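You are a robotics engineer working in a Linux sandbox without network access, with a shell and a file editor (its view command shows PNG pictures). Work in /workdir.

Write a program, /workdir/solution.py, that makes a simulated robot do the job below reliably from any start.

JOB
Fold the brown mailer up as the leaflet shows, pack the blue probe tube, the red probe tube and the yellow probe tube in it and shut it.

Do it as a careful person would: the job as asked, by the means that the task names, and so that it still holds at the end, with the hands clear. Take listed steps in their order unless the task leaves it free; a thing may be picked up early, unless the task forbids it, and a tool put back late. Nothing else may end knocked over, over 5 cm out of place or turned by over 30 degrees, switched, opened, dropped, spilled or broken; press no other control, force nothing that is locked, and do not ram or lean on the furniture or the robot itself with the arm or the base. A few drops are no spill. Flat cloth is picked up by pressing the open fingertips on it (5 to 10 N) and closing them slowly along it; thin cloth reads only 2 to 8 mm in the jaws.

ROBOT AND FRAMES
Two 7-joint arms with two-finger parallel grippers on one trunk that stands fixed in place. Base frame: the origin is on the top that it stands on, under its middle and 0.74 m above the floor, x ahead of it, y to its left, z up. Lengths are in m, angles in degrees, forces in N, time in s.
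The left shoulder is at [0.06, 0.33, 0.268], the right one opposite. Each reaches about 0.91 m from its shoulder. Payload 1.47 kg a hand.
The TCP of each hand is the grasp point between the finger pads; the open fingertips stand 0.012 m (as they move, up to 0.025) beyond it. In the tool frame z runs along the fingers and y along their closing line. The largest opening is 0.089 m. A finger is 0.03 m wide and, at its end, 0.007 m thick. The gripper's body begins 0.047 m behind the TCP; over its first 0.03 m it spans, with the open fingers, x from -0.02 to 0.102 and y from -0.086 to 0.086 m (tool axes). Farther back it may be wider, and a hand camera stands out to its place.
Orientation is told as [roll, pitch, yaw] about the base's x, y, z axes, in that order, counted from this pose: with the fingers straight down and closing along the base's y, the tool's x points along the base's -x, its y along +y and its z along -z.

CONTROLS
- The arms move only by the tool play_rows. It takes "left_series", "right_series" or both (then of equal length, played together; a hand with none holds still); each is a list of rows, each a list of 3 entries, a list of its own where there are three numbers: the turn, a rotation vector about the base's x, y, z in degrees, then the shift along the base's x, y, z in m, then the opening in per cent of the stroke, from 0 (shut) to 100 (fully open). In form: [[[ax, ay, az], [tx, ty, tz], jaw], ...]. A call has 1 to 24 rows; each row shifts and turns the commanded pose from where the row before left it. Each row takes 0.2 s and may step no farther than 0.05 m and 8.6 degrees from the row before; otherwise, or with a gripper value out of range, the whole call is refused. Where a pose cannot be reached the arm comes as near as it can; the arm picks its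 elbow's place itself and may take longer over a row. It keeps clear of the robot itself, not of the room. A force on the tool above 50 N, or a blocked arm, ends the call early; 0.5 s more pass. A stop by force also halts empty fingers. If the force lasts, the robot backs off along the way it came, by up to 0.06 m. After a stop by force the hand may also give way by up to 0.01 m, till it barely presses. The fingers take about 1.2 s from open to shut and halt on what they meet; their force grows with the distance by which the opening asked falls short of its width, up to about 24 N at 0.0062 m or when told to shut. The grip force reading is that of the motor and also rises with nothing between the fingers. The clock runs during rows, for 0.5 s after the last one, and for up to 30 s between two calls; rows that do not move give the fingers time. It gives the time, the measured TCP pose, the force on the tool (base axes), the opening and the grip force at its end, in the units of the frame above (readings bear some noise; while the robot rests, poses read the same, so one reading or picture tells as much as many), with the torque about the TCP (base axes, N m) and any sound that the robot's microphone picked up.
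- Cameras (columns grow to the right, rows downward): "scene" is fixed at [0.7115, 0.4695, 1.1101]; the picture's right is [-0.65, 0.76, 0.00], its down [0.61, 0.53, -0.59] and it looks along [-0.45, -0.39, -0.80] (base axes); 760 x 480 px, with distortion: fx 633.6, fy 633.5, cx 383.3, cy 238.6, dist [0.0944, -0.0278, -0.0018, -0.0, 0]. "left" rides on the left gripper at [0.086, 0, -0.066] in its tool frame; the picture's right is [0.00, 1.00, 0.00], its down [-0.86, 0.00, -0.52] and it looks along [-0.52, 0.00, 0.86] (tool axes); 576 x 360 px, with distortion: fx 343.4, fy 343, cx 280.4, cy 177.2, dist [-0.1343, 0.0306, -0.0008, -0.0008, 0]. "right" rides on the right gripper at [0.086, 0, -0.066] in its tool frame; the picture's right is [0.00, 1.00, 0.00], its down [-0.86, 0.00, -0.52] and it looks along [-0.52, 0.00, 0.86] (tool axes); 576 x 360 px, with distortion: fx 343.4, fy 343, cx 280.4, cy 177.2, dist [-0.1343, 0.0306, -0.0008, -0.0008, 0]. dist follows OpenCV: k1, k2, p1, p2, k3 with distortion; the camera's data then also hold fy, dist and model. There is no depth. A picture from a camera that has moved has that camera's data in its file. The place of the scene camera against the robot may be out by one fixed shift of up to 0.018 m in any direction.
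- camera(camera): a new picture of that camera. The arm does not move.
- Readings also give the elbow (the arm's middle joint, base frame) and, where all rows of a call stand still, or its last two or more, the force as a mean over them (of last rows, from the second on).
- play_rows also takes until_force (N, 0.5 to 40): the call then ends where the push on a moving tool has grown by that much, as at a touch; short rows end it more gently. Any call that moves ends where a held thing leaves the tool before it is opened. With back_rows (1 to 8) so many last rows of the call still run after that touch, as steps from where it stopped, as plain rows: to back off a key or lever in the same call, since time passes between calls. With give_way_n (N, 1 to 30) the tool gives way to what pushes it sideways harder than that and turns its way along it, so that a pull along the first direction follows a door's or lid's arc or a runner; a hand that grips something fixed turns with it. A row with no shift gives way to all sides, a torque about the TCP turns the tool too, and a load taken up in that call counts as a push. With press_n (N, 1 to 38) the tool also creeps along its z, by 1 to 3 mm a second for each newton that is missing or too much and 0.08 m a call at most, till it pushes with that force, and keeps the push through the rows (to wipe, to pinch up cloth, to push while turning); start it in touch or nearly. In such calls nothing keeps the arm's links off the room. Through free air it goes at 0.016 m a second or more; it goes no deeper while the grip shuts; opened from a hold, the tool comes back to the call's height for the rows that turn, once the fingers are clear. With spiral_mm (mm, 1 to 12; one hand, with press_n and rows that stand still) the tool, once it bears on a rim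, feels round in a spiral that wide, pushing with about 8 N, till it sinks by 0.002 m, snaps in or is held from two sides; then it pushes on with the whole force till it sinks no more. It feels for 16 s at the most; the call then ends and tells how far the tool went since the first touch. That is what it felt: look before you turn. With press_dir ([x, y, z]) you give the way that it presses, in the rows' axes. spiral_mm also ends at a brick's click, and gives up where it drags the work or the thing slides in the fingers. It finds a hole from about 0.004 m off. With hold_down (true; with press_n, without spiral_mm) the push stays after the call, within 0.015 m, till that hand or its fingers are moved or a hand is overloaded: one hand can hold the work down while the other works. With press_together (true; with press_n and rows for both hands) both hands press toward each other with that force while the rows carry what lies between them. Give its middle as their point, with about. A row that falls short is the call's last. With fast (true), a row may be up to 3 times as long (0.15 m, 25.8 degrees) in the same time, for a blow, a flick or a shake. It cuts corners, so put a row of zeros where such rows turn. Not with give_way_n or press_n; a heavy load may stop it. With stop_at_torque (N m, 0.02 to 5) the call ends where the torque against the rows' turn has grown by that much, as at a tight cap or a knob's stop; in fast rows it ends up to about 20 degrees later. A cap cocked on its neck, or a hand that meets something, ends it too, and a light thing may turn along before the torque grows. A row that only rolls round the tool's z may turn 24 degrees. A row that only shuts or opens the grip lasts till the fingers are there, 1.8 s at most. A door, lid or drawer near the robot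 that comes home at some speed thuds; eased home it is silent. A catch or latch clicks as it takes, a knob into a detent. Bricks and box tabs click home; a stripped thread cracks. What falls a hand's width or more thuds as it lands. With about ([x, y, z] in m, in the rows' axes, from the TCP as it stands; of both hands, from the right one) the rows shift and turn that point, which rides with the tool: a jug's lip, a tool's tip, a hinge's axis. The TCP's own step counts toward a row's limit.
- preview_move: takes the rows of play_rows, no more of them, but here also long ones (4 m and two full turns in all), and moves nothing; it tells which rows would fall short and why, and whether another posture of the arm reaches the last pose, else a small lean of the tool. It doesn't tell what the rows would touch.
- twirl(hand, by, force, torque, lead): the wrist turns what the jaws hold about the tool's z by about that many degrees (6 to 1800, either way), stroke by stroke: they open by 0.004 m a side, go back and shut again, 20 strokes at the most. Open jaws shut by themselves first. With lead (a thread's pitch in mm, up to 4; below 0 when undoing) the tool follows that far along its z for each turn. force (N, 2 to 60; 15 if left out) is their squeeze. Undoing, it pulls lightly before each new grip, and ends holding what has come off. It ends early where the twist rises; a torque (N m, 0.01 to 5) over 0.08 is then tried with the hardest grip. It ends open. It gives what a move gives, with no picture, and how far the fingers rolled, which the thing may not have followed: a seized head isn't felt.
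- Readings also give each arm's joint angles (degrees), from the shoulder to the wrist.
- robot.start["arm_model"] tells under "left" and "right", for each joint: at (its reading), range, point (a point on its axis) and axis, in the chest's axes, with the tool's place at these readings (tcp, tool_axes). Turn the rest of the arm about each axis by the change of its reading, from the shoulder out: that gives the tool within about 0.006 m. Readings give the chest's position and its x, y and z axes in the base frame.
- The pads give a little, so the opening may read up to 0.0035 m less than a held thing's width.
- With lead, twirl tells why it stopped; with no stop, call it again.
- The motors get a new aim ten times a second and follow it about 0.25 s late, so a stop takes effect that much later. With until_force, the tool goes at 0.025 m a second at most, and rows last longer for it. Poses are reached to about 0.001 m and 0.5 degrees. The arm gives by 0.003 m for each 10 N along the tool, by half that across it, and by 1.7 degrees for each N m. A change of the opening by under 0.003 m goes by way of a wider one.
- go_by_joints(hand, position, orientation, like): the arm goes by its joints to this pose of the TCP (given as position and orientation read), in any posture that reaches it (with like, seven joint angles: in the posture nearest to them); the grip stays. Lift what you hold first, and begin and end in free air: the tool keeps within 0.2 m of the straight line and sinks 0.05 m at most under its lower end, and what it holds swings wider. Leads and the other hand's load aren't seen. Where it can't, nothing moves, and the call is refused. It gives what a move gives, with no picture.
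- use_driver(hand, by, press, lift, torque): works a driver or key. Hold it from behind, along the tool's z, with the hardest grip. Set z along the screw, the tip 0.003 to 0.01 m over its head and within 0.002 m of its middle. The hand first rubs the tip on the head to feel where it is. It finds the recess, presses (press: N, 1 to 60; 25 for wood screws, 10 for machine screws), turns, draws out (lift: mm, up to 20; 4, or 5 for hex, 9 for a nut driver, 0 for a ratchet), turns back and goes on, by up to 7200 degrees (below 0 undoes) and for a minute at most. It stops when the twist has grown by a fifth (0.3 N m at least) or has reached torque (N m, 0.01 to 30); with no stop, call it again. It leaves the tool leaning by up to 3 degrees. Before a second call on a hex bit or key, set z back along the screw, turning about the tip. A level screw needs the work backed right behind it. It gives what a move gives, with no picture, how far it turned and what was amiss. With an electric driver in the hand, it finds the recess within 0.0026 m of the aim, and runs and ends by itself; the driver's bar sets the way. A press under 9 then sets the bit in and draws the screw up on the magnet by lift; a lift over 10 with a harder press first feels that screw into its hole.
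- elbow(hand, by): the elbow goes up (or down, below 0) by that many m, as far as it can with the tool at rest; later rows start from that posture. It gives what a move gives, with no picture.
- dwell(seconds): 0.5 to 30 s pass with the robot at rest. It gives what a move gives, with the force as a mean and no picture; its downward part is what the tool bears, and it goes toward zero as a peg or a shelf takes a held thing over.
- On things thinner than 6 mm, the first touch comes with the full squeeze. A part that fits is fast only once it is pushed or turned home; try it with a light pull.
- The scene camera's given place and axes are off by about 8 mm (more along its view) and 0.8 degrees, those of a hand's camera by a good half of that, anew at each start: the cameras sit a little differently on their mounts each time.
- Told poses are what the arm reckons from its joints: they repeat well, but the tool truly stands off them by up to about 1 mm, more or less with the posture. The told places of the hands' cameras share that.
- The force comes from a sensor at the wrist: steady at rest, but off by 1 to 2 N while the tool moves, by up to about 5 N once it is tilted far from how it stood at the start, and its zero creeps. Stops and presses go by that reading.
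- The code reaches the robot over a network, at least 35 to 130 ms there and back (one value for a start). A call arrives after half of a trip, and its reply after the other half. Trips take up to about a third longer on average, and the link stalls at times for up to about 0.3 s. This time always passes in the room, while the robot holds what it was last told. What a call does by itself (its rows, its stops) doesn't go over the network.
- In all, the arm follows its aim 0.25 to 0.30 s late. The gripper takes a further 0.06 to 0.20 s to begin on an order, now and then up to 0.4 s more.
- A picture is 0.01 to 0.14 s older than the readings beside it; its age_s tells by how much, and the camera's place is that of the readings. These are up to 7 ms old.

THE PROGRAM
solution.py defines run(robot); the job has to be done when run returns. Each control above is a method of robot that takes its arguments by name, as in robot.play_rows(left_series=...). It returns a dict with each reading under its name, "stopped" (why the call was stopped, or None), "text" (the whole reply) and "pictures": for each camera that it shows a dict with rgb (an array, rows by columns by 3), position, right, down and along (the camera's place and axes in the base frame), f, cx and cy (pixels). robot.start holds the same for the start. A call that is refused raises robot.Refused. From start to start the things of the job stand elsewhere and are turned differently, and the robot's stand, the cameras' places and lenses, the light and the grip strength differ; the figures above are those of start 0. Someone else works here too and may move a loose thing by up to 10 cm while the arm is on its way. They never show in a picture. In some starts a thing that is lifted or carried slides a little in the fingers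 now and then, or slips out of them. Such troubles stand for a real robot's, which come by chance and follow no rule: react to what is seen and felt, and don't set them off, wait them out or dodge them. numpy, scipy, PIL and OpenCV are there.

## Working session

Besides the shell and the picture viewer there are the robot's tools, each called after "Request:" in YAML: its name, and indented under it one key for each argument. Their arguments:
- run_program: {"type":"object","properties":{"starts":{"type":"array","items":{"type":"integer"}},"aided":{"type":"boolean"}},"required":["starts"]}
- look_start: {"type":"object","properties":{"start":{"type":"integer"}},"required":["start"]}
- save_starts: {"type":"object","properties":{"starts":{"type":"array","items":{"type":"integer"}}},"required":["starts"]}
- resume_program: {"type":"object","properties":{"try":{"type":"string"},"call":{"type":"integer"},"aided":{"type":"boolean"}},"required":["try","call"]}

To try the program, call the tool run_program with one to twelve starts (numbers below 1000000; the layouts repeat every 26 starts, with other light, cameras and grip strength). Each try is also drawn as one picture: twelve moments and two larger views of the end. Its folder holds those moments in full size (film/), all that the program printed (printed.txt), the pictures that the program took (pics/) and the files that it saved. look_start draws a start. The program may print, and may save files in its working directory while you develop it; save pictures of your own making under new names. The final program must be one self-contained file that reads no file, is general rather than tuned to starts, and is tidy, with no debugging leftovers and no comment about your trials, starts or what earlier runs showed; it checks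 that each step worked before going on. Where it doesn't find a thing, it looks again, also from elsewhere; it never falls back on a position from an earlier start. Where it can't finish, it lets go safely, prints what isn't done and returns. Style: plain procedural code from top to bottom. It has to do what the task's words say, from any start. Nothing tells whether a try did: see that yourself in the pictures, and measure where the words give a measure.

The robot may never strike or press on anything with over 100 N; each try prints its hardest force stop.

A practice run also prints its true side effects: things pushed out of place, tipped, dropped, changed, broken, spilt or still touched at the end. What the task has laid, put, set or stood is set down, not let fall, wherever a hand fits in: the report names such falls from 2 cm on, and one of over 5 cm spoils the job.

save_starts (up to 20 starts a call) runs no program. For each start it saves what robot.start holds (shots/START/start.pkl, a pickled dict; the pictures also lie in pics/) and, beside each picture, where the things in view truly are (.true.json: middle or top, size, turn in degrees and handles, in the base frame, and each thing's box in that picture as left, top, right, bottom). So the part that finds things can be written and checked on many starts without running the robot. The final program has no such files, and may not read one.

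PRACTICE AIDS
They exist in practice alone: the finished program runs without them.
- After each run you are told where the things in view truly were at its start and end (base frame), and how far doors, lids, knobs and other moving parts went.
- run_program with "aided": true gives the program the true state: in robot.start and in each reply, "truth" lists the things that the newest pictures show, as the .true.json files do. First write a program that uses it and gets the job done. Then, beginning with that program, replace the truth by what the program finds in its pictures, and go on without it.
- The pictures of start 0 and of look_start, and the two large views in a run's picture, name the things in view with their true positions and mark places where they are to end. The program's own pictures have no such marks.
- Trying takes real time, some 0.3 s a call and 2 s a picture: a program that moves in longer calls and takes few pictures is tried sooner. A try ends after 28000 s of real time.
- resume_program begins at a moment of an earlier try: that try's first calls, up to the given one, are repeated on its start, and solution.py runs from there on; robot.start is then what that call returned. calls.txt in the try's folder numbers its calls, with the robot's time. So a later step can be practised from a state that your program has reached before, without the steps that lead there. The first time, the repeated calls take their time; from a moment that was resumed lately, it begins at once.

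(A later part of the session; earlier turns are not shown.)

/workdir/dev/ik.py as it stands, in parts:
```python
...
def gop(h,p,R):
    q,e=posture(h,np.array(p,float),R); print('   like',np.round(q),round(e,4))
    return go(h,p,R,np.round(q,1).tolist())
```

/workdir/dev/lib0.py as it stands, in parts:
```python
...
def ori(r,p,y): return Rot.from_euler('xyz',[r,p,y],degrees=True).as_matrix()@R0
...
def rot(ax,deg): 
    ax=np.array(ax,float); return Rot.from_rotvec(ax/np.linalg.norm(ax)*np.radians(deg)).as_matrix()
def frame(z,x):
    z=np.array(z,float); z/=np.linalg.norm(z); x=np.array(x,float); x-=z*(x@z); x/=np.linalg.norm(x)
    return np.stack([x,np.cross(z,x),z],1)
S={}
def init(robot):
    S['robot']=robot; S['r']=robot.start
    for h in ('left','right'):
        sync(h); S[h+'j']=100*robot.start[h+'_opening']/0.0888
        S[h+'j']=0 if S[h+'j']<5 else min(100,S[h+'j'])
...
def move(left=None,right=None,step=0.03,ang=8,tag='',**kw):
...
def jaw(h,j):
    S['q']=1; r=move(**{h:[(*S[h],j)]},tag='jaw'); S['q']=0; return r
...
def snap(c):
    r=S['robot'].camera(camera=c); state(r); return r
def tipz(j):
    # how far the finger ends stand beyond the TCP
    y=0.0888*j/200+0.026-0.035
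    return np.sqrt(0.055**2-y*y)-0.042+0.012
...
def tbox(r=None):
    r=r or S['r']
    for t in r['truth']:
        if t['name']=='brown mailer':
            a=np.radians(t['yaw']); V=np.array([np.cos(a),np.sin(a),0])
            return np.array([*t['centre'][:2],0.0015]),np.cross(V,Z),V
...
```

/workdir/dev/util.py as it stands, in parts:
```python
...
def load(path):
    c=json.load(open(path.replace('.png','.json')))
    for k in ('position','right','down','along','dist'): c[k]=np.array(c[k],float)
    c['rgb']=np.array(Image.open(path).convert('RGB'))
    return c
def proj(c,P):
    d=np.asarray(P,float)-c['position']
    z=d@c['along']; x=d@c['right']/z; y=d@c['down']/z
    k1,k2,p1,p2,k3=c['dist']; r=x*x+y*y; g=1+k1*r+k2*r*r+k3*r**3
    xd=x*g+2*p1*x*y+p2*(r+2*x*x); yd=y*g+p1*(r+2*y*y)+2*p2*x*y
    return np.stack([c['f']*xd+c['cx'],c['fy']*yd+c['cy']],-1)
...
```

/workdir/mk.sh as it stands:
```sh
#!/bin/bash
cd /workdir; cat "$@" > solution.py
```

```bash
cd /workdir; cat dev/e5.py; ls shots/5 shots/5/pics; cat shots/5/pics/000_scene.true.json | head -150
```

```text
def run(robot):
    init(robot)
    print(robot.start['text'])
    for i in range(5):
        r=move(left=[(S['left'][0]-Z*0.001,S['left'][1])],step=0.004)
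    r=move(left=[(S['left'][0]+Z*0.006,S['left'][1])],step=0.004)
    r=move(left=[S['left']]*6,press_n=15,hold_down=True); print(r['text'])
    r=move(right=[(S['right'][0]+Z*0.01,S['right'][1])]); print(r['left_contact_force'],r['left_position'])
shots/5:
pics
start.pkl

shots/5/pics:
000_left.json
000_left.png
000_left.true.json
000_right.json
000_right.png
000_right.true.json
000_scene.json
000_scene.png
000_scene.true.json
{"time_s": 0.0, "things": [{"name": "brown mailer", "centre": [0.27, 0.134, 0.002], "size": [0.238, 0.098, 0.003], "yaw": 90.0, "tilt": 0, "foot_top_z": [0.0, 0.003], "box": [376, 185, 467, 252]}, {"name": "blue probe tube", "centre": [0.093, -0.12, 0.009], "size": [0.204, 0.018, 0.018], "yaw": -179.0, "tilt": 0, "foot_top_z": [0.0, 0.018], "box": [240, 231, 333, 273]}, {"name": "red probe tube", "centre": [0.178, -0.173, 0.009], "size": [0.204, 0.018, 0.018], "yaw": 173.0, "tilt": 0, "foot_top_z": [0.0, 0.018], "box": [262, 255, 352, 310]}, {"name": "yellow probe tube", "centre": [0.231, -0.255, 0.009], "size": [0.204, 0.018, 0.018], "yaw": 178.0, "tilt": 0, "foot_top_z": [0.0, 0.018], "box": [255, 292, 357, 349]}, {"name": "brown mailer front wall", "centre": [0.348, 0.133, 0.002], "moves": "turns", "axis": [0.0, -1.0, 0.0], "pivot": [0.319, 0.134, 0.002], "now": -0.0, "shut_open": [90.0, 0.0], "box": [420, 193, 492, 261]}, {"name": "brown mailer left front ear", "centre": [0.347, -0.004, 0.002], "handles": [[0.343, -0.019, 0.002]], "moves": "turns", "axis": [-1.0, 0.0, 0.0], "pivot": [0.349, 0.018, 0.002], "now": -0.0, "shut_open": [90.0, 0.0], "box": [412, 251, 446, 271]}, {"name": "brown mailer right front ear", "centre": [0.347, 0.271, 0.002], "handles": [[0.344, 0.286, 0.002]], "moves": "turns", "axis": [1.0, 0.0, 0.0], "pivot": [0.349, 0.249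, 0.002], "now": -0.0, "shut_open": [90.0, 0.0], "box": [468, 184, 493, 199]}, {"name": "brown mailer left outer wall", "centre": [0.27, -0.015, 0.002], "moves": "turns", "axis": [-1.0, 0.0, 0.0], "pivot": [0.27, 0.014, 0.002], "now": -0.0, "shut_open": [90.0, 0.0], "box": [360, 237, 419, 270]}, {"name": "brown mailer left wall top", "centre": [0.27, -0.048, 0.002], "moves": "turns", "axis": [-1.0, 0.0, 0.0], "pivot": [0.27, -0.045, 0.002], "now": 0.0, "shut_open": [90.0, 0.0], "box": [361, 254, 404, 271]}, {"name": "brown mailer left inner wall", "centre": [0.27, -0.08, 0.002], "handles": [[0.27, -0.102, 0.002]], "moves": "turns", "axis": [-1.0, 0.0, 0.0], "pivot": [0.27, -0.052, 0.002], "now": 0.0, "shut_open": [90.0, 0.0], "box": [347, 255, 402, 288]}, {"name": "brown mailer right outer wall", "centre": [0.27, 0.283, 0.002], "moves": "turns", "axis": [1.0, 0.0, 0.0], "pivot": [0.27, 0.253, 0.002], "now": -0.0, "shut_open": [90.0, 0.0], "box": [443, 170, 478, 192]}, {"name": "brown mailer back wall", "centre": [0.191, 0.134, 0.002], "moves": "turns", "axis": [0.0, 1.0, 0.0], "pivot": [0.221, 0.134, 0.002], "now": -0.0, "shut_open": [90.0, 0.0], "box": [352, 221, 382, 236]}, {"name": "brown mailer left back ear", "centre": [0.193, -0.004, 0.002], "handles": [[0.197, -0.019, 0.002]], "moves": "turns", "axis": [-1.0, 0.0, 0.0], "pivot": [0.191, 0.018, 0.002], "now": 0.0, "shut_open": [90.0, 0.0], "box": [348, 228, 375, 248]}, {"name": "brown mailer right wall top", "centre": [0.27, 0.315, 0.002], "moves": "turns", "axis": [1.0, 0.0, 0.0], "pivot": [0.27, 0.312, 0.002], "now": 0.0, "shut_open": [90.0, 0.0], "box": [440, 167, 477, 179]}, {"name": "brown mailer right inner wall", "centre": [0.27, 0.347, 0.002], "handles": [[0.27, 0.369, 0.002]], "moves": "turns", "axis": [1.0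, 0.0, 0.0], "pivot": [0.27, 0.319, 0.002], "now": 0.0, "shut_open": [90.0, 0.0], "box": [441, 157, 485, 178]}, {"name": "brown mailer lid", "centre": [0.115, 0.134, 0.002], "moves": "turns", "axis": [0.0, 1.0, 0.0], "pivot": [0.162, 0.134, 0.002], "now": -0.0, "shut_open": [90.0, 0.0], "box": [316, 172, 361, 226]}]}
```

View /workdir/start0/pics/000_scene.png

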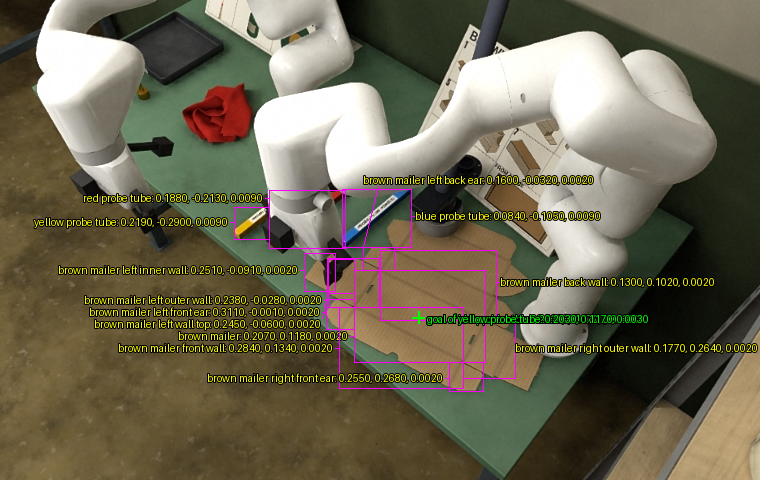

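```bash
cd /workdir; ls v pics | head -60; cat dev/e3.py; cat dev/e4.py; cat runs/010_start5/calls.txt | head -40
```

```text
pics:

v:
a.jpg
b.jpg
m0.jpg
m1.jpg
m2.jpg
o002.jpg
o010.jpg
def run(robot):
    init(robot)
    C=np.array([0.27,0.1335,0.0015]); U=np.array([1.,0,0]); V=np.array([0,1.,0]); Z=np.array([0,0,1.])
    H=C+U*0.049+V*0.04
    dd=lambda a:U*np.cos(np.radians(a))+Z*np.sin(np.radians(a))
    def pose(a,r=0.046):
        e=np.interp(a,[60,150],[25,65])
        R=frame(-dd(e)-V*0.3,Z)
        return H+dd(a)*r+dd(a-90)*0.0015-R@[0.015,0,0.025],R
    Rr=rot([1,0,0],40)@ori(0,0,0)
    p=C+V*-0.0+U*-0.028
    gop('left',pose(0,0.10)[0]+Z*0.1,pose(0)[1])
    gop('right',p+Z*0.12-Rr[:,2]*0.025,Rr)
    jaw('right',0); jaw('left',0)
    move(right=[(p-Rr[:,2]*0.025+Z*0.015,Rr)])
    move(right=[(p-Rr[:,2]*0.025-Z*0.005,Rr)],step=0.004,until_force=4)
    move(right=[(S['right'][0]-Z*0.004,Rr)],step=0.004)
    snap('scene')
    move(left=[pose(0,0.09),pose(-25,0.08),pose(-25,0.05)])
    a0=-25
    for a in (10,20,40,60,90,110,130,150):
        move(left=[pose(b) for b in np.arange(a0+5,a+1,5)]); a0=a
        snap('left')
        if a>=40:
            move(left=[pose(b) for b in np.arange(a-10,a-61,-10)]); a0=a-60
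            snap('left')
    robot.dwell(seconds=20); snap('left'); snap('scene')
def run(robot):
    init(robot); S['q']=1
    C,U,V=tbox()
    H=C+U*0.049+V*0.04
    dd=lambda a:U*np.cos(np.radians(a))+Z*np.sin(np.radians(a))
    def pose(a,r=0.046):
        e=np.interp(a,[60,150],[25,65])
        R=frame(-dd(e)-V*0.3,Z)
        return H+dd(a)*r+dd(a-90)*0.0015-R@[0.015,0,0.025],R
    move(left=[pose(60)]); snap('left')
    Rr=rot(U,40)@ori(0,0,5); p=C-U*0.036
    move(right=[(S['right'][0]+Z*0.02,Rr),(p-Rr[:,2]*0.025+Z*0.015,Rr)])
    move(right=[(p-Rr[:,2]*0.025-Z*0.005,Rr)],step=0.004,until_force=4)
    move(right=[(S['right'][0]-Z*0.005,Rr)],step=0.004)
    a0=60
    for a,t in ((133,0),(133,0),(133,30),(145,0),(155,0),(165,0),(165,10),(172,0),(180,0)):
        move(left=[pose(b) for b in np.linspace(a0,a,12)]); a0=a
        if t: robot.dwell(seconds=t)
        print(a,t,S['r']['left_contact_force'],S['r']['right_contact_force']); snap('left')
        move(left=[pose(b) for b in np.linspace(a,a-85,10)]); a0=a-85
        snap('left')
    robot.dwell(seconds=30); snap('left'); snap('scene')
1 4.6 s go_by_joints
2 6.0 s play_rows
3 7.8 s play_rows
4 8.6 s play_rows
5 14.8 s go_by_joints
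6 16.9 s play_rows
7 18.1 s play_rows
8 19.8 s play_rows
9 20.6 s play_rows
10 21.4 s play_rows
11 23.2 s play_rows
12 23.3 s camera
13 24.3 s play_rows
14 24.3 s camera
15 25.4 s play_rows
16 25.4 s camera
17 26.4 s play_rows
18 26.5 s camera
19 27.7 s play_rows
20 27.8 s camera
21 29.4 s play_rows
22 29.4 s camera
23 31.4 s play_rows
24 31.5 s camera
25 33.5 s play_rows
26 33.6 s camera
27 33.7 s camera
```

```bash
cd /workdir; cat > dev/e6.py <<'EOF'
def hold(h,q,R,j,f):
    p=q-R[:,2]*tipz(j)
    move(**{h:[(p+Z*0.008,R,j)]})
    move(**{h:[(p-Z*0.008,R)]},step=0.004,until_force=2)
    return move(**{h:[S[h]]*6},press_n=f,hold_down=True,press_dir=[0,0,-1])
def run(robot):
    init(robot)
    C,U,V=tbox()
    Rl=frame(-Z,V)
    gop('left',C+V*0.0+Z*0.08,Rl)
    Rr=frame(-Z,-V)
    H=C-V*0.185+U*0.026
    gop('right',H-V*0.1+Z*0.08,Rr)
    jaw('right',0)
    hold('left',C+Z*0.0015,Rl,70,20)
    def pose(a,r):
        d=-V*np.cos(np.radians(a))+Z*np.sin(np.radians(a))
        return H+d*r-V*0.015+Z*(0.0245-0.0015+0.0007),Rr
    move(right=[pose(0,0.066)])
    r=move(right=[pose(0,0.05)],step=0.004,until_force=4)
    snap('right')
    r0=-(S['right'][0]+V*0.015-H)@V; print('r0',r0)
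    for a in (5,10,20,30,45,60):
        move(right=[pose(a,r0-0.0005)],step=0.005); snap('right')
    snap('scene')
EOF
./mk.sh dev/lib0.py dev/ik.py dev/e6.py
```

```text
(no output)
```

Request:
run_program:
  starts: [5]
  aided: true

```text
start 5: the program ran to its end; ended at 29 s after 22 calls; force stops 0; side effects: mailer is still touched; mailer left inner is still touched; picture: runs/012_start5/film.png
truly, at the start (base frame, m): brown mailer middle [0.27, 0.134, 0.002], turned 90.0 degrees; blue probe tube middle [0.093, -0.12, 0.009], turned -179.0 degrees; red probe tube middle [0.178, -0.173, 0.009], turned 173.0 degrees; yellow probe tube middle [0.231, -0.255, 0.009], turned 178.0 degrees; brown mailer front wall middle [0.348, 0.133, 0.002], turned to -0.0 degrees (shut 90.0, open 0.0); brown mailer left front ear middle [0.347, -0.004, 0.002], turned to -0.0 degrees (shut 90.0, open 0.0); brown mailer right front ear middle [0.347, 0.271, 0.002], turned to -0.0 degrees (shut 90.0, open 0.0); brown mailer left outer wall middle [0.27, -0.015, 0.002], turned to -0.0 degrees (shut 90.0, open 0.0); brown mailer left wall top middle [0.27, -0.048, 0.002], turned to 0.0 degrees (shut 90.0, open 0.0); brown mailer left inner wall middle [0.27, -0.08, 0.002], turned to 0.0 degrees (shut 90.0, open 0.0); brown mailer right outer wall middle [0.27, 0.283, 0.002], turned to -0.0 degrees (shut 90.0, open 0.0); brown mailer back wall middle [0.191, 0.134, 0.002], turned to -0.0 degrees (shut 90.0, open 0.0); brown mailer left back ear middle [0.193, -0.004, 0.002], turned to 0.0 degrees (shut 90.0, open 0.0); brown mailer right wall top middle [0.27, 0.315, 0.002], turned to 0.0 degrees (shut 90.0, open 0.0); brown mailer right inner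 wall middle [0.27, 0.347, 0.002], turned to 0.0 degrees (shut 90.0, open 0.0); brown mailer lid middle [0.115, 0.134, 0.002], turned to -0.0 degrees (shut 90.0, open 0.0)
truly, at the end (base frame, m): brown mailer middle [0.27, 0.133, 0.002], turned 90.0 degrees; blue probe tube middle [0.093, -0.12, 0.009], turned -179.0 degrees; brown mailer inside top [0.266, 0.133, 0.003], turned 90.0 degrees; red probe tube middle [0.178, -0.173, 0.009], turned 173.0 degrees; yellow probe tube middle [0.231, -0.255, 0.009], turned 178.0 degrees; brown mailer left inner wall middle [0.27, -0.066, 0.028], turned to 42.8 degrees (shut 90.0, open 0.0); brown mailer front wall middle [0.348, 0.133, 0.002], turned to 0.0 degrees (shut 90.0, open 0.0); brown mailer back wall middle [0.191, 0.134, 0.002], turned to 0.0 degrees (shut 90.0, open 0.0); brown mailer left outer wall middle [0.27, -0.016, 0.002], turned to -0.0 degrees (shut 90.0, open 0.0); brown mailer left front ear middle [0.347, -0.004, 0.002], turned to 0.0 degrees (shut 90.0, open 0.0); brown mailer right outer wall middle [0.27, 0.282, 0.002], turned to 0.0 degrees (shut 90.0, open 0.0); brown mailer left back ear middle [0.193, -0.004, 0.002], turned to 0.0 degrees (shut 90.0, open 0.0); brown mailer right front ear middle [0.347, 0.271, 0.002], turned to 0.0 degrees (shut 90.0, open 0.0); brown mailer lid middle [0.115, 0.134, 0.002], turned to -0.0 degrees (shut 90.0, open 0.0); brown mailer right wall top middle [0.27, 0.315, 0.002], turned to -0.0 degrees (shut 90.0, open 0.0); brown mailer left lid wing middle [0.115, 0.004, 0.002], turned to 0.0 degrees (shut 90.0, open 0.0)
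truly, parts that move: brown mailer front wall turns from 90 (shut) to 0 (open) degrees: -0 at the start, -0 to -0 on the way, 0 at the end; brown mailer left front ear turns from 90 (shut) to 0 (open) degrees: -0 at the start, -0 to -0 on the way, 0 at the end; brown mailer right front ear turns from 90 (shut) to 0 (open) degrees: -0 at the start, -0 to -0 on the way, 0 at the end; brown mailer left outer wall turns from 90 (shut) to 0 (open) degrees: -0 at the start, -0 to 3.3 on the way, -0 at the end; brown mailer left wall top turns from 90 (shut) to 0 (open) degrees: 0 at the start, 0 to 17.3 on the way, 15.6 at the end; brown mailer left inner wall turns from 90 (shut) to 0 (open) degrees: 0 at the start, 0 to 42.8 on the way, 42.8 at the end; brown mailer right outer wall turns from 90 (shut) to 0 (open) degrees: -0 at the start, -0 to -0 on the way, 0 at the end; brown mailer back wall turns from 90 (shut) to 0 (open) degrees: -0 at the start, -0 to -0 on the way, 0 at the end
   like [ 43. -20.   0. 164.   0.  36. 133.] 0.0
[6.3] go l:[0.2704, 0.1338, 0.0818] F[0.1, 0.0, -0.2] o0.0888 
   q [42.4, -20.1, 0.6, 164.4, 0.4, 35.7, 132.7] elbow [0.022, 0.3641, 0.561]
   like [ 37. -18.   0. 163.   0.  35. 127.] 0.0
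[12.6] go r:[0.2963, -0.1511, 0.0809] F[-0.1, -0.1, -0.1] o0.0888 
   q [35.7, -18.0, 1.7, 162.8, 0.5, 35.1, 126.8] elbow [0.026, -0.3531, 0.5629]
[15.6]  l:[0.2699, 0.1342, 0.0309] F[-0.1, 0.2, -0.1] o0.0619 
[17.0]  l:[0.2705, 0.1338, 0.0231] F[0.4, -0.1, 1.1] o0.0619 
[18.8]  l:[0.2709, 0.1336, 0.0218] F[-2.3, 5.6, 20.2] o0.0648 
[19.8]  r:[0.2959, -0.1323, 0.0247] F[-0.6, -0.4, -0.1] o0.0 
[21.3]  r:[0.2961, -0.1239, 0.0247] F[-0.4, -0.9, -0.2] o0.0 
     M [0.27, 0.133, 0.002] yaw 90.0 tilt 0 F [-2.3, 5.6, 20.3] [-0.4, -0.9, -0.2]
r0 0.05790000000000001
[22.5]  r:[0.2961, -0.1237, 0.0307] F[0.8, -2.9, -0.1] o0.0 
     M [0.27, 0.133, 0.002] yaw 90.0 tilt 0 F [-2.4, 5.3, 20.1] [0.8, -2.9, -0.1]
[23.6]  r:[0.296, -0.1232, 0.035] F[-0.8, -2.6, -0.1] o0.0 
     M [0.27, 0.133, 0.002] yaw 90.0 tilt 0, liw=2, low=2, lwt=2 F [-2.5, 5.4, 20.3] [-0.8, -2.6, -0.1]
[25.1]  r:[0.2959, -0.1215, 0.0444] F[-0.5, -5.2, 0.0] o0.0 
     M [0.27, 0.133, 0.002] yaw 90.0 tilt 0, liw=5, low=3, lwt=5 F [-2.4, 5.5, 20.1] [-0.5, -5.2, 0.0]
[26.3]  r:[0.296, -0.118, 0.0538] F[0.2, -5.7, 0.5] o0.0 
     M [0.27, 0.133, 0.002] yaw 90.0 tilt 0, liw=11, low=2, lwt=11 F [-2.1, 5.1, 19.8] [0.2, -5.7, 0.5]
[27.6]  r:[0.296, -0.1087, 0.0661] F[-0.9, -4.3, 1.1] o0.0 
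     M [0.27, 0.133, 0.002] yaw 90.0 tilt 0, liw=24, lwt=17 F [-2.3, 5.3, 20.0] [-0.9, -4.3, 1.1]
[28.9]  r:[0.2962, -0.0957, 0.0766] F[-1.6, -4.7, 4.9] o0.0 
     M [0.27, 0.133, 0.002] yaw 90.0 tilt 0, liw=43, lwt=16 F [-2.6, 5.5, 20.0] [-1.6, -4.7, 4.9]
     M [0.27, 0.133, 0.002] yaw 90.0 tilt 0, liw=43 F [-2.6, 5.5, 20.0] [-1.6, -4.7, 4.9]
```

```bash
cd /workdir; cat dev/o1.py | head -40; python3 - <<'EOF'
import json,glob,numpy as np
for s in range(26):
    T={}
    for f in glob.glob(f'shots/{s}/pics/*.true.json'):
        for t in json.load(open(f))['things']: T[t['name']]=t
    out=f'{s:2d} '
    m=T.get('brown mailer')
    out+=f"M {m['centre'][0]:.2f} {m['centre'][1]:.2f} {m['yaw']:4.0f} | " if m else 'M ?              | '
    for c in ('blue','red','yellow'):
        t=T.get(c+' probe tube')
        if t:
            a=np.radians(t['yaw']); yy=(t['yaw']+90)%180-90
            out+=f"{c[0]} {t['centre'][0]:.2f} {t['centre'][1]:.2f} {yy:3.0f} ymax {t['centre'][1]+abs(np.sin(a))*0.102+0.009:.2f} | "
        else: out+=c[0]+' ?                        | '
    print(out)
EOF
```

```text
from util import *
ims=[]
for n in ['010','002']:
    c=load(f'/workdir/runs/003_start5/pics/{n}_left.png')
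    o=ortho(c,0.27-0.27,0.27+0.13,0.1335-0.26,0.1335+0.26,0.003,0.0004)
    im=Image.fromarray(o); d=ImageDraw.Draw(im)
    for u in range(-260,131,20):
        r=(130-u)/0.4; d.line([(0,r),(1300,r)],fill=(255,255,255) if u%100==0 else (90,90,255),width=1); d.text((2,r),str(u),fill='yellow')
    for v in range(-260,261,20):
        r=(260-v)/0.4; d.line([(r,0),(r,1000)],fill=(255,255,255) if v%100==0 else (90,90,255),width=1); d.text((r,2),str(v),fill='yellow')
    im.save(f'/workdir/v/o{n}.jpg',quality=92)
 0 M 0.21 0.12  102 | b 0.08 -0.10  -2 ymax -0.09 | r 0.19 -0.21  -4 ymax -0.20 | y 0.22 -0.29   0 ymax -0.28 | 
 1 M 0.32 0.21   91 | b 0.21 -0.09 -19 ymax -0.05 | r 0.24 -0.16   3 ymax -0.15 | y 0.11 -0.20  -2 ymax -0.19 | 
 2 M 0.23 0.28   74 | b 0.26 -0.00   9 ymax 0.02 | r 0.14 -0.07   7 ymax -0.05 | y 0.23 -0.20 -24 ymax -0.15 | 
 3 M 0.23 0.16   95 | b 0.07 -0.07  -1 ymax -0.06 | r 0.23 -0.17  25 ymax -0.12 | y 0.20 -0.26   6 ymax -0.24 | 
 4 M 0.18 0.16   89 | b 0.14 -0.12 -18 ymax -0.08 | r 0.11 -0.20   0 ymax -0.19 | y 0.15 -0.24   3 ymax -0.23 | 
 5 M 0.27 0.13   90 | b 0.09 -0.12   1 ymax -0.11 | r 0.18 -0.17  -7 ymax -0.15 | y 0.23 -0.26  -2 ymax -0.24 | 
 6 M 0.26 0.17  122 | b 0.17 -0.09   8 ymax -0.07 | r 0.25 -0.16  10 ymax -0.13 | y 0.26 -0.25  18 ymax -0.21 | 
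 7 M 0.26 0.18   83 | b 0.20 -0.11  -1 ymax -0.10 | r 0.15 -0.16  -6 ymax -0.14 | y 0.16 -0.24 -10 ymax -0.21 | 
 8 M 0.24 0.17   65 | b 0.22 -0.08  26 ymax -0.02 | r 0.21 -0.16  -1 ymax -0.15 | y 0.25 -0.24  15 ymax -0.21 | 
 9 M 0.22 0.21  100 | b 0.17 -0.08  13 ymax -0.05 | r 0.14 -0.16   0 ymax -0.15 | y 0.18 -0.24  10 ymax -0.21 | 
10 M 0.28 0.09   88 | b 0.11 -0.11 -10 ymax -0.09 | r 0.09 -0.18  -7 ymax -0.16 | y 0.20 -0.26   1 ymax -0.25 | 
11 M 0.19 0.22  100 | b 0.16 -0.04 -14 ymax -0.00 | r 0.14 -0.13 -11 ymax -0.10 | y 0.14 -0.24 -11 ymax -0.21 | 
12 M 0.22 0.21   99 | b 0.20 -0.06   3 ymax -0.04 | r 0.06 -0.11  -5 ymax -0.10 | y 0.08 -0.18  -2 ymax -0.16 | 
13 M 0.21 0.14   61 | b 0.18 -0.11   2 ymax -0.10 | r 0.18 -0.16   3 ymax -0.15 | y 0.19 -0.25  -2 ymax -0.24 | 
14 M 0.23 0.16   65 | b 0.23 -0.12   0 ymax -0.11 | r 0.21 -0.17   0 ymax -0.16 | y 0.14 -0.22  -4 ymax -0.20 | 
15 M 0.22 0.17   57 | b 0.23 -0.07  33 ymax -0.00 | r 0.17 -0.17   1 ymax -0.16 | y 0.21 -0.23   6 ymax -0.21 | 
16 M 0.23 0.16   85 | b 0.17 -0.10  -6 ymax -0.09 | r 0.12 -0.16   0 ymax -0.15 | y 0.14 -0.21 -12 ymax -0.18 | 
17 M 0.19 0.21   78 | b 0.04 -0.10  -3 ymax -0.08 | r 0.10 -0.15  -3 ymax -0.14 | y 0.13 -0.23  -9 ymax -0.20 | 
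18 M 0.22 0.15   91 | b 0.24 -0.11  -1 ymax -0.10 | r 0.18 -0.15   1 ymax -0.14 | y 0.21 -0.23 -24 ymax -0.18 | 
19 M 0.23 0.20   75 | b 0.18 -0.11   5 ymax -0.09 | r 0.10 -0.16  -2 ymax -0.15 | y 0.06 -0.20   0 ymax -0.20 | 
20 M 0.17 0.15   99 | b 0.14 -0.11  -1 ymax -0.10 | r 0.10 -0.17  -2 ymax -0.16 | y 0.14 -0.24  -3 ymax -0.22 | 
21 M 0.20 0.18   74 | b 0.13 -0.10   4 ymax -0.09 | r 0.04 -0.15   1 ymax -0.14 | y 0.05 -0.20   0 ymax -0.19 | 
22 M 0.16 0.16   91 | b 0.22 -0.11   8 ymax -0.08 | r 0.19 -0.16  -2 ymax -0.15 | y 0.16 -0.26   0 ymax -0.25 | 
23 M 0.27 0.19   91 | b 0.23 -0.08  -7 ymax -0.06 | r 0.23 -0.15  -2 ymax -0.13 | y 0.23 -0.20   7 ymax -0.18 | 
24 M 0.18 0.15  100 | b 0.19 -0.11  -1 ymax -0.10 | r 0.14 -0.17  -3 ymax -0.15 | y 0.11 -0.22   1 ymax -0.21 | 
25 M 0.29 0.18   66 | b 0.26 -0.10   8 ymax -0.07 | r 0.23 -0.17   3 ymax -0.15 | y 0.23 -0.22   7 ymax -0.20 | 
```

View /workdir/v/m0.jpg

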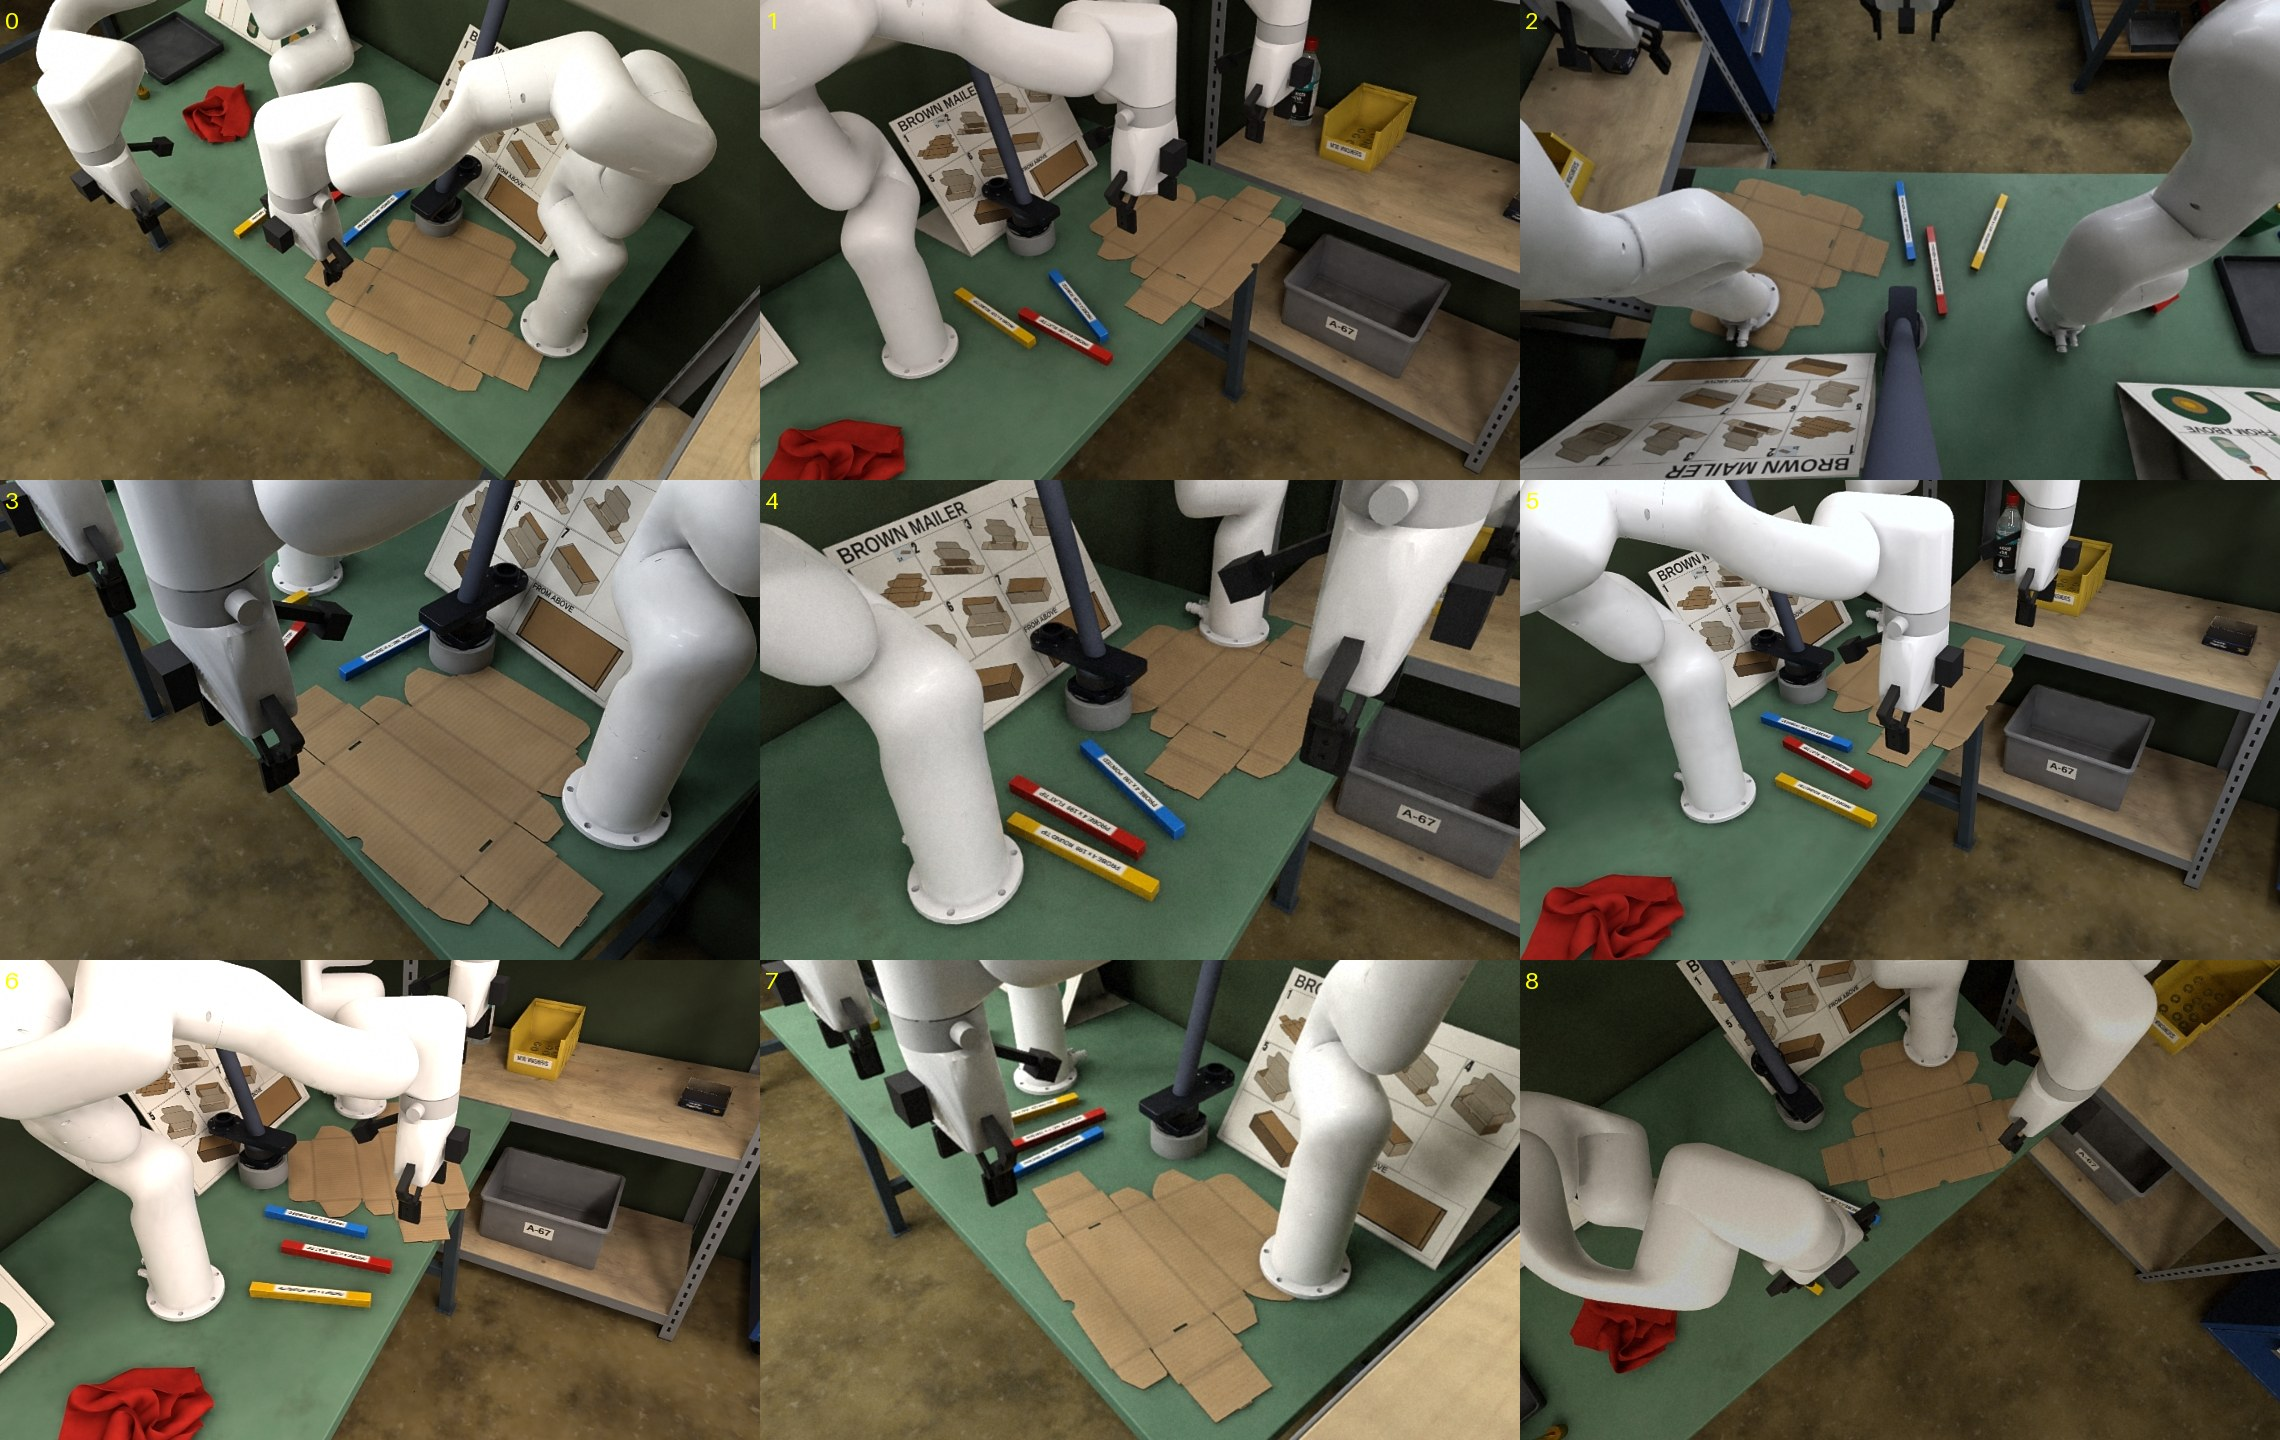

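```bash
cd /workdir; for d in runs/00[5-9]_start5; do echo $d; wc -l $d/printed.txt; done; grep -v "^   " runs/008_start5/printed.txt | cut -c1-150 | head -5; cut -c1-170 runs/008_start5/printed.txt | tail -48
```

```text
runs/005_start5
22 runs/005_start5/printed.txt
runs/006_start5
55 runs/006_start5/printed.txt
runs/007_start5
32 runs/007_start5/printed.txt
runs/008_start5
41 runs/008_start5/printed.txt
runs/009_start5
40 runs/009_start5/printed.txt
[1.8] go l:[0.4461, 0.1827, 0.0965] [0.2, 66.3, 18.6] F[-0.4, 0.6, -0.4] o0.0888 
[8.8] go r:[0.2422, 0.1177, 0.1408] [39.8, -0.1, 0.1] F[-0.5, 0.4, -0.2] o0.0888 
[14.2]  r:[0.2421, 0.1174, 0.0358] [39.9, -0.1, 0.1] F[-0.6, -0.5, -0.6] o0.0 
[16.0]  r:[0.2426, 0.1178, 0.0247] [39.8, -0.1, 0.1] F[-0.6, -0.1, 0.1] o0.0 ['stopped in row 6 (right hand): the force on the tool changed by as much
[16.8]  r:[0.2426, 0.1177, 0.0241] [40.6, 0.0, 0.1] F[-1.0, -1.9, 7.3] o0.0 
   like [   3.   49.    5.   81.   22.  111. -158.] 0.0
[1.8] go l:[0.4461, 0.1827, 0.0965] [0.2, 66.3, 18.6] F[-0.4, 0.6, -0.4] o0.0888 
   q [0.7, 49.2, 7.5, 81.2, 20.7, 110.9, -156.6] elbow [0.316, 0.3201, 0.42]
   like [ 64.  -1.   6. 142.  89.  13. 166.] 0.0001
[8.8] go r:[0.2422, 0.1177, 0.1408] [39.8, -0.1, 0.1] F[-0.5, 0.4, -0.2] o0.0888 
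   q [66.4, -0.8, 4.0, 142.3, 88.5, 12.4, 166.1] elbow [0.076, -0.284, 0.5621]
[14.2]  r:[0.2421, 0.1174, 0.0358] [39.9, -0.1, 0.1] F[-0.6, -0.5, -0.6] o0.0 
[16.0]  r:[0.2426, 0.1178, 0.0247] [39.8, -0.1, 0.1] F[-0.6, -0.1, 0.1] o0.0 ['stopped in row 6 (right hand): the force on the tool changed by as much as was asked; the c
[16.8]  r:[0.2426, 0.1177, 0.0241] [40.6, 0.0, 0.1] F[-1.0, -1.9, 7.3] o0.0 
     M [0.27, 0.134, 0.002] yaw 90.0 tilt 0
[18.9]  l:[0.3907, 0.1827, -0.0244] [0.2, 66.1, 18.6] F[0.3, 0.1, 0.6] o0.0 
[20.9]  l:[0.3918, 0.1831, 0.0042] [0.2, 66.1, 18.6] F[0.7, 0.3, -2.0] o0.0 
     M [0.27, 0.135, 0.004] yaw 90.0 tilt 3, back wall=3, front wall=6
[22.0]  l:[0.3909, 0.1831, 0.0122] [0.2, 66.1, 18.6] F[1.9, 1.4, -3.3] o0.0 
     M [0.27, 0.135, 0.006] yaw 90.0 tilt 5, back wall=5, front wall=8, left outer wall=0
[23.4]  l:[0.3838, 0.1829, 0.0257] [0.1, 66.1, 18.5] F[4.6, 0.2, -4.0] o0.0 
     M [0.269, 0.135, 0.009] yaw 90.0 tilt 8, back wall=8, front wall=14, left outer wall=1, right outer wall=1
[25.3]  l:[0.3892, 0.1828, -0.0187] [0.3, 66.2, 18.6] F[0.2, -0.1, -0.1] o0.0 
     M [0.27, 0.135, 0.002] yaw 90.0 tilt 0, front wall=1, left outer wall=1, right outer wall=1
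[29.2]  l:[0.3746, 0.1841, 0.0366] [0.2, 65.6, 18.8] F[7.9, 1.0, -5.2] o0.0 
     M [0.267, 0.137, 0.012] yaw 91.0 tilt 12, back wall=12, front wall=19, left outer wall=2, right outer wall=2
[31.1]  l:[0.3926, 0.1825, -0.0031] [0.2, 66.2, 18.6] F[0.2, -0.1, -0.5] o0.0 
     M [0.27, 0.137, 0.002] yaw 90.0 tilt 0, front wall=6, left outer wall=1, right outer wall=1
[35.4]  l:[0.3527, 0.1855, 0.0507] [0.2, 53.3, 21.5] F[7.9, 2.0, -3.0] o0.0 
     M [0.266, 0.139, 0.009] yaw 92.0 tilt 8, back wall=8, front wall=62, left outer wall=2, right outer wall=2
[37.2]  l:[0.3876, 0.1823, 0.0198] [-0.2, 66.0, 18.5] F[0.2, 0.0, 0.0] o0.0 
     M [0.269, 0.137, 0.002] yaw 91.0 tilt 0, front wall=29, left outer wall=1, right outer wall=1
[41.1]  l:[0.3339, 0.1854, 0.0533] [-0.2, 45.4, 24.1] F[4.7, 0.9, 2.7] o0.0 
     M [0.261, 0.137, 0.002] yaw 94.0 tilt 0, front wall=91
[43.0]  l:[0.3772, 0.1821, 0.0321] [0.2, 66.0, 18.6] F[0.1, 0.0, 0.1] o0.0 
     M [0.262, 0.137, 0.002] yaw 94.0 tilt 0, front wall=44
[47.1]  l:[0.3177, 0.1862, 0.0503] [-0.3, 37.1, 28.3] F[4.4, -1.8, 3.8] o0.0 
     M [0.261, 0.137, 0.002] yaw 95.0 tilt 0, front wall=111, left outer wall=0
[48.9]  l:[0.3639, 0.1827, 0.0428] [-0.3, 61.8, 19.0] F[0.5, 0.0, 0.0] o0.0 
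     M [0.261, 0.137, 0.002] yaw 95.0 tilt 0, front wall=57, left outer wall=0
[52.8]  l:[0.3035, 0.1884, 0.0422] [-0.3, 30.0, 35.5] F[3.9, -1.0, 3.3] o0.0 
     M [0.261, 0.137, 0.002] yaw 95.0 tilt 0, front wall=133
[54.7]  l:[0.3485, 0.1838, 0.0497] [-0.2, 53.7, 20.9] F[0.7, -0.2, -1.0] o0.0 
     M [0.261, 0.137, 0.002] yaw 95.0 tilt 0, front wall=74
     M [0.261, 0.137, 0.002] yaw 95.0 tilt 0, front wall=74
     M [0.261, 0.137, 0.002] yaw 95.0 tilt 0, front wall=74
```

```bash
cd /workdir; cat > dev/e7.py <<'EOF'
def run(robot):
    init(robot); S['q']=1
    gop('right',[0.48,-0.17,0.15],ori(0,0,180))
    Rl=rot([1,0,0],-59)@frame(-Z,[0,1,0])
    gop('left',[0.48,0.16,0.30],Rl)
    r=robot.camera(camera='left'); print(r['pictures']['left']['along'],r['pictures']['left']['position'])
    move(right=[(S['right'][0],ori(0,0,90))]); robot.camera(camera='left')
    jaw('right',50); robot.camera(camera='left')
    jaw('right',0); robot.camera(camera='left')
EOF
./mk.sh dev/lib0.py dev/ik.py dev/e7.py
```

```text
(no output)
```

Request:
run_program:
  starts: [3]
  aided: true

```text
start 3: the program ran to its end; ended at 15 s after 9 calls; force stops 0; side effects: none; picture: runs/013_start3/film.png
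truly, at the start (base frame, m): brown mailer middle [0.235, 0.157, 0.002], turned 95.0 degrees; blue probe tube middle [0.075, -0.072, 0.009], turned 179.0 degrees; brown mailer inside top [0.231, 0.157, 0.003], turned 95.0 degrees; red probe tube middle [0.234, -0.173, 0.009], turned -155.0 degrees; yellow probe tube middle [0.205, -0.264, 0.009], turned -174.0 degrees; brown mailer front wall middle [0.313, 0.165, 0.002], turned to 0.0 degrees (shut 90.0, open 0.0); brown mailer left front ear middle [0.325, 0.028, 0.002], turned to -0.0 degrees (shut 90.0, open 0.0); brown mailer left inner wall middle [0.256, -0.056, 0.002], turned to 0.0 degrees (shut 90.0, open 0.0); brown mailer right front ear middle [0.299, 0.301, 0.002], turned to -0.0 degrees (shut 90.0, open 0.0); brown mailer left wall top middle [0.253, -0.024, 0.002], turned to -0.0 degrees (shut 90.0, open 0.0); brown mailer left outer wall middle [0.25, 0.009, 0.002], turned to -0.0 degrees (shut 90.0, open 0.0); brown mailer right outer wall middle [0.221, 0.305, 0.002], turned to -0.0 degrees (shut 90.0, open 0.0); brown mailer back wall middle [0.157, 0.15, 0.002], turned to -0.0 degrees (shut 90.0, open 0.0); brown mailer right wall top middle [0.218, 0.338, 0.002], turned to -0.0 degrees (shut 90.0, open 0.0); brown mailer left back ear middle [0.172, 0.013, 0.002], turned to 0.0 degrees (shut 90.0, open 0.0); brown mailer right inner wall middle [0.215, 0.37, 0.002], turned to 0.0 degrees (shut 90.0, open 0.0)
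truly, at the end (base frame, m): brown mailer middle [0.235, 0.157, 0.002], turned 95.0 degrees; brown mailer inside top [0.231, 0.157, 0.003], turned 95.0 degrees; red probe tube middle [0.234, -0.173, 0.009], turned -155.0 degrees; yellow probe tube middle [0.205, -0.264, 0.009], turned -174.0 degrees; brown mailer left front ear middle [0.325, 0.028, 0.002], turned to -0.0 degrees (shut 90.0, open 0.0); brown mailer left inner wall middle [0.256, -0.056, 0.002], turned to 0.0 degrees (shut 90.0, open 0.0); brown mailer left wall top middle [0.253, -0.024, 0.002], turned to -0.0 degrees (shut 90.0, open 0.0); brown mailer left outer wall middle [0.25, 0.009, 0.002], turned to -0.0 degrees (shut 90.0, open 0.0); brown mailer front wall middle [0.313, 0.165, 0.002], turned to 0.0 degrees (shut 90.0, open 0.0); brown mailer right front ear middle [0.299, 0.301, 0.002], turned to -0.0 degrees (shut 90.0, open 0.0); brown mailer left back ear middle [0.172, 0.013, 0.002], turned to 0.0 degrees (shut 90.0, open 0.0); brown mailer right outer wall middle [0.221, 0.305, 0.002], turned to -0.0 degrees (shut 90.0, open 0.0); brown mailer right wall top middle [0.218, 0.338, 0.002], turned to -0.0 degrees (shut 90.0, open 0.0); brown mailer back wall middle [0.157, 0.15, 0.002], turned to -0.0 degrees (shut 90.0, open 0.0)
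truly, parts that move: brown mailer front wall turns from 90 (shut) to 0 (open) degrees: 0 at the start, 0 to 0 on the way, 0 at the end; brown mailer left front ear turns from 90 (shut) to 0 (open) degrees: -0 at the start, -0 to -0 on the way, -0 at the end; brown mailer left inner wall turns from 90 (shut) to 0 (open) degrees: 0 at the start, 0 to 0 on the way, 0 at the end; brown mailer right front ear turns from 90 (shut) to 0 (open) degrees: -0 at the start, -0 to -0 on the way, -0 at the end; brown mailer left wall top turns from 90 (shut) to 0 (open) degrees: -0 at the start, -0 to -0 on the way, -0 at the end; brown mailer left outer wall turns from 90 (shut) to 0 (open) degrees: -0 at the start, -0 to -0 on the way, -0 at the end; brown mailer right outer wall turns from 90 (shut) to 0 (open) degrees: -0 at the start, -0 to -0 on the way, -0 at the end; brown mailer back wall turns from 90 (shut) to 0 (open) degrees: -0 at the start, -0 to -0 on the way, -0 at the end
   like [ 21.   2.   0. 128.  -0.  50.  21.] 0.0
   q [34.2, 2.0, -13.4, 128.4, 0.6, 49.8, 20.5] elbow [0.1171, -0.306, 0.559]
   like [ -3.  -6.  -1. 127.  61.  78.  62.] 0.0
   q [3.2, -6.6, -6.5, 126.9, 60.3, 77.0, 62.1] elbow [0.0791, 0.335, 0.5649]
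[-7.0e-04 -1.0e+00 -2.8e-03] [0.4796 0.2614 0.2606]
```

```bash
cd /workdir/dev; cat > g1.py <<'EOF'
from util import *
fs=sorted(f for f in glob.glob('../runs/013_start3/pics/*left.png') if '000' not in f); ims=[]
for f in fs:
    c=load(f); res=0.0005
    xs=np.arange(0.13,-0.13,-res); zs=np.arange(0.27,-0.035,-res)
    X,Zz=np.meshgrid(xs,zs)
    uv=proj(c,np.stack([0.48+X,0*X-0.17,0.15+Zz],-1)).astype(np.float32)
    im=Image.fromarray(cv2.remap(c['rgb'],uv[...,0],uv[...,1],cv2.INTER_CUBIC)); d=ImageDraw.Draw(im,'RGBA')
    for x in range(-120,121,20):
        k=(130-x)*2; d.line([(k,0),(k,700)],fill=(0,255,255,70)); d.text((k,600-10),str(x),fill='yellow')
    for z in range(-20,261,20):
        k=(270-z)*2; d.line([(0,k),(600,k)],fill=(0,255,255,70)); d.text((0,k),str(z),fill='yellow')
    ims.append(np.array(im))
Image.fromarray(np.hstack(ims)).save('../v/a.jpg',quality=90)
EOF
python3 g1.py
```

```text
(no output)
```

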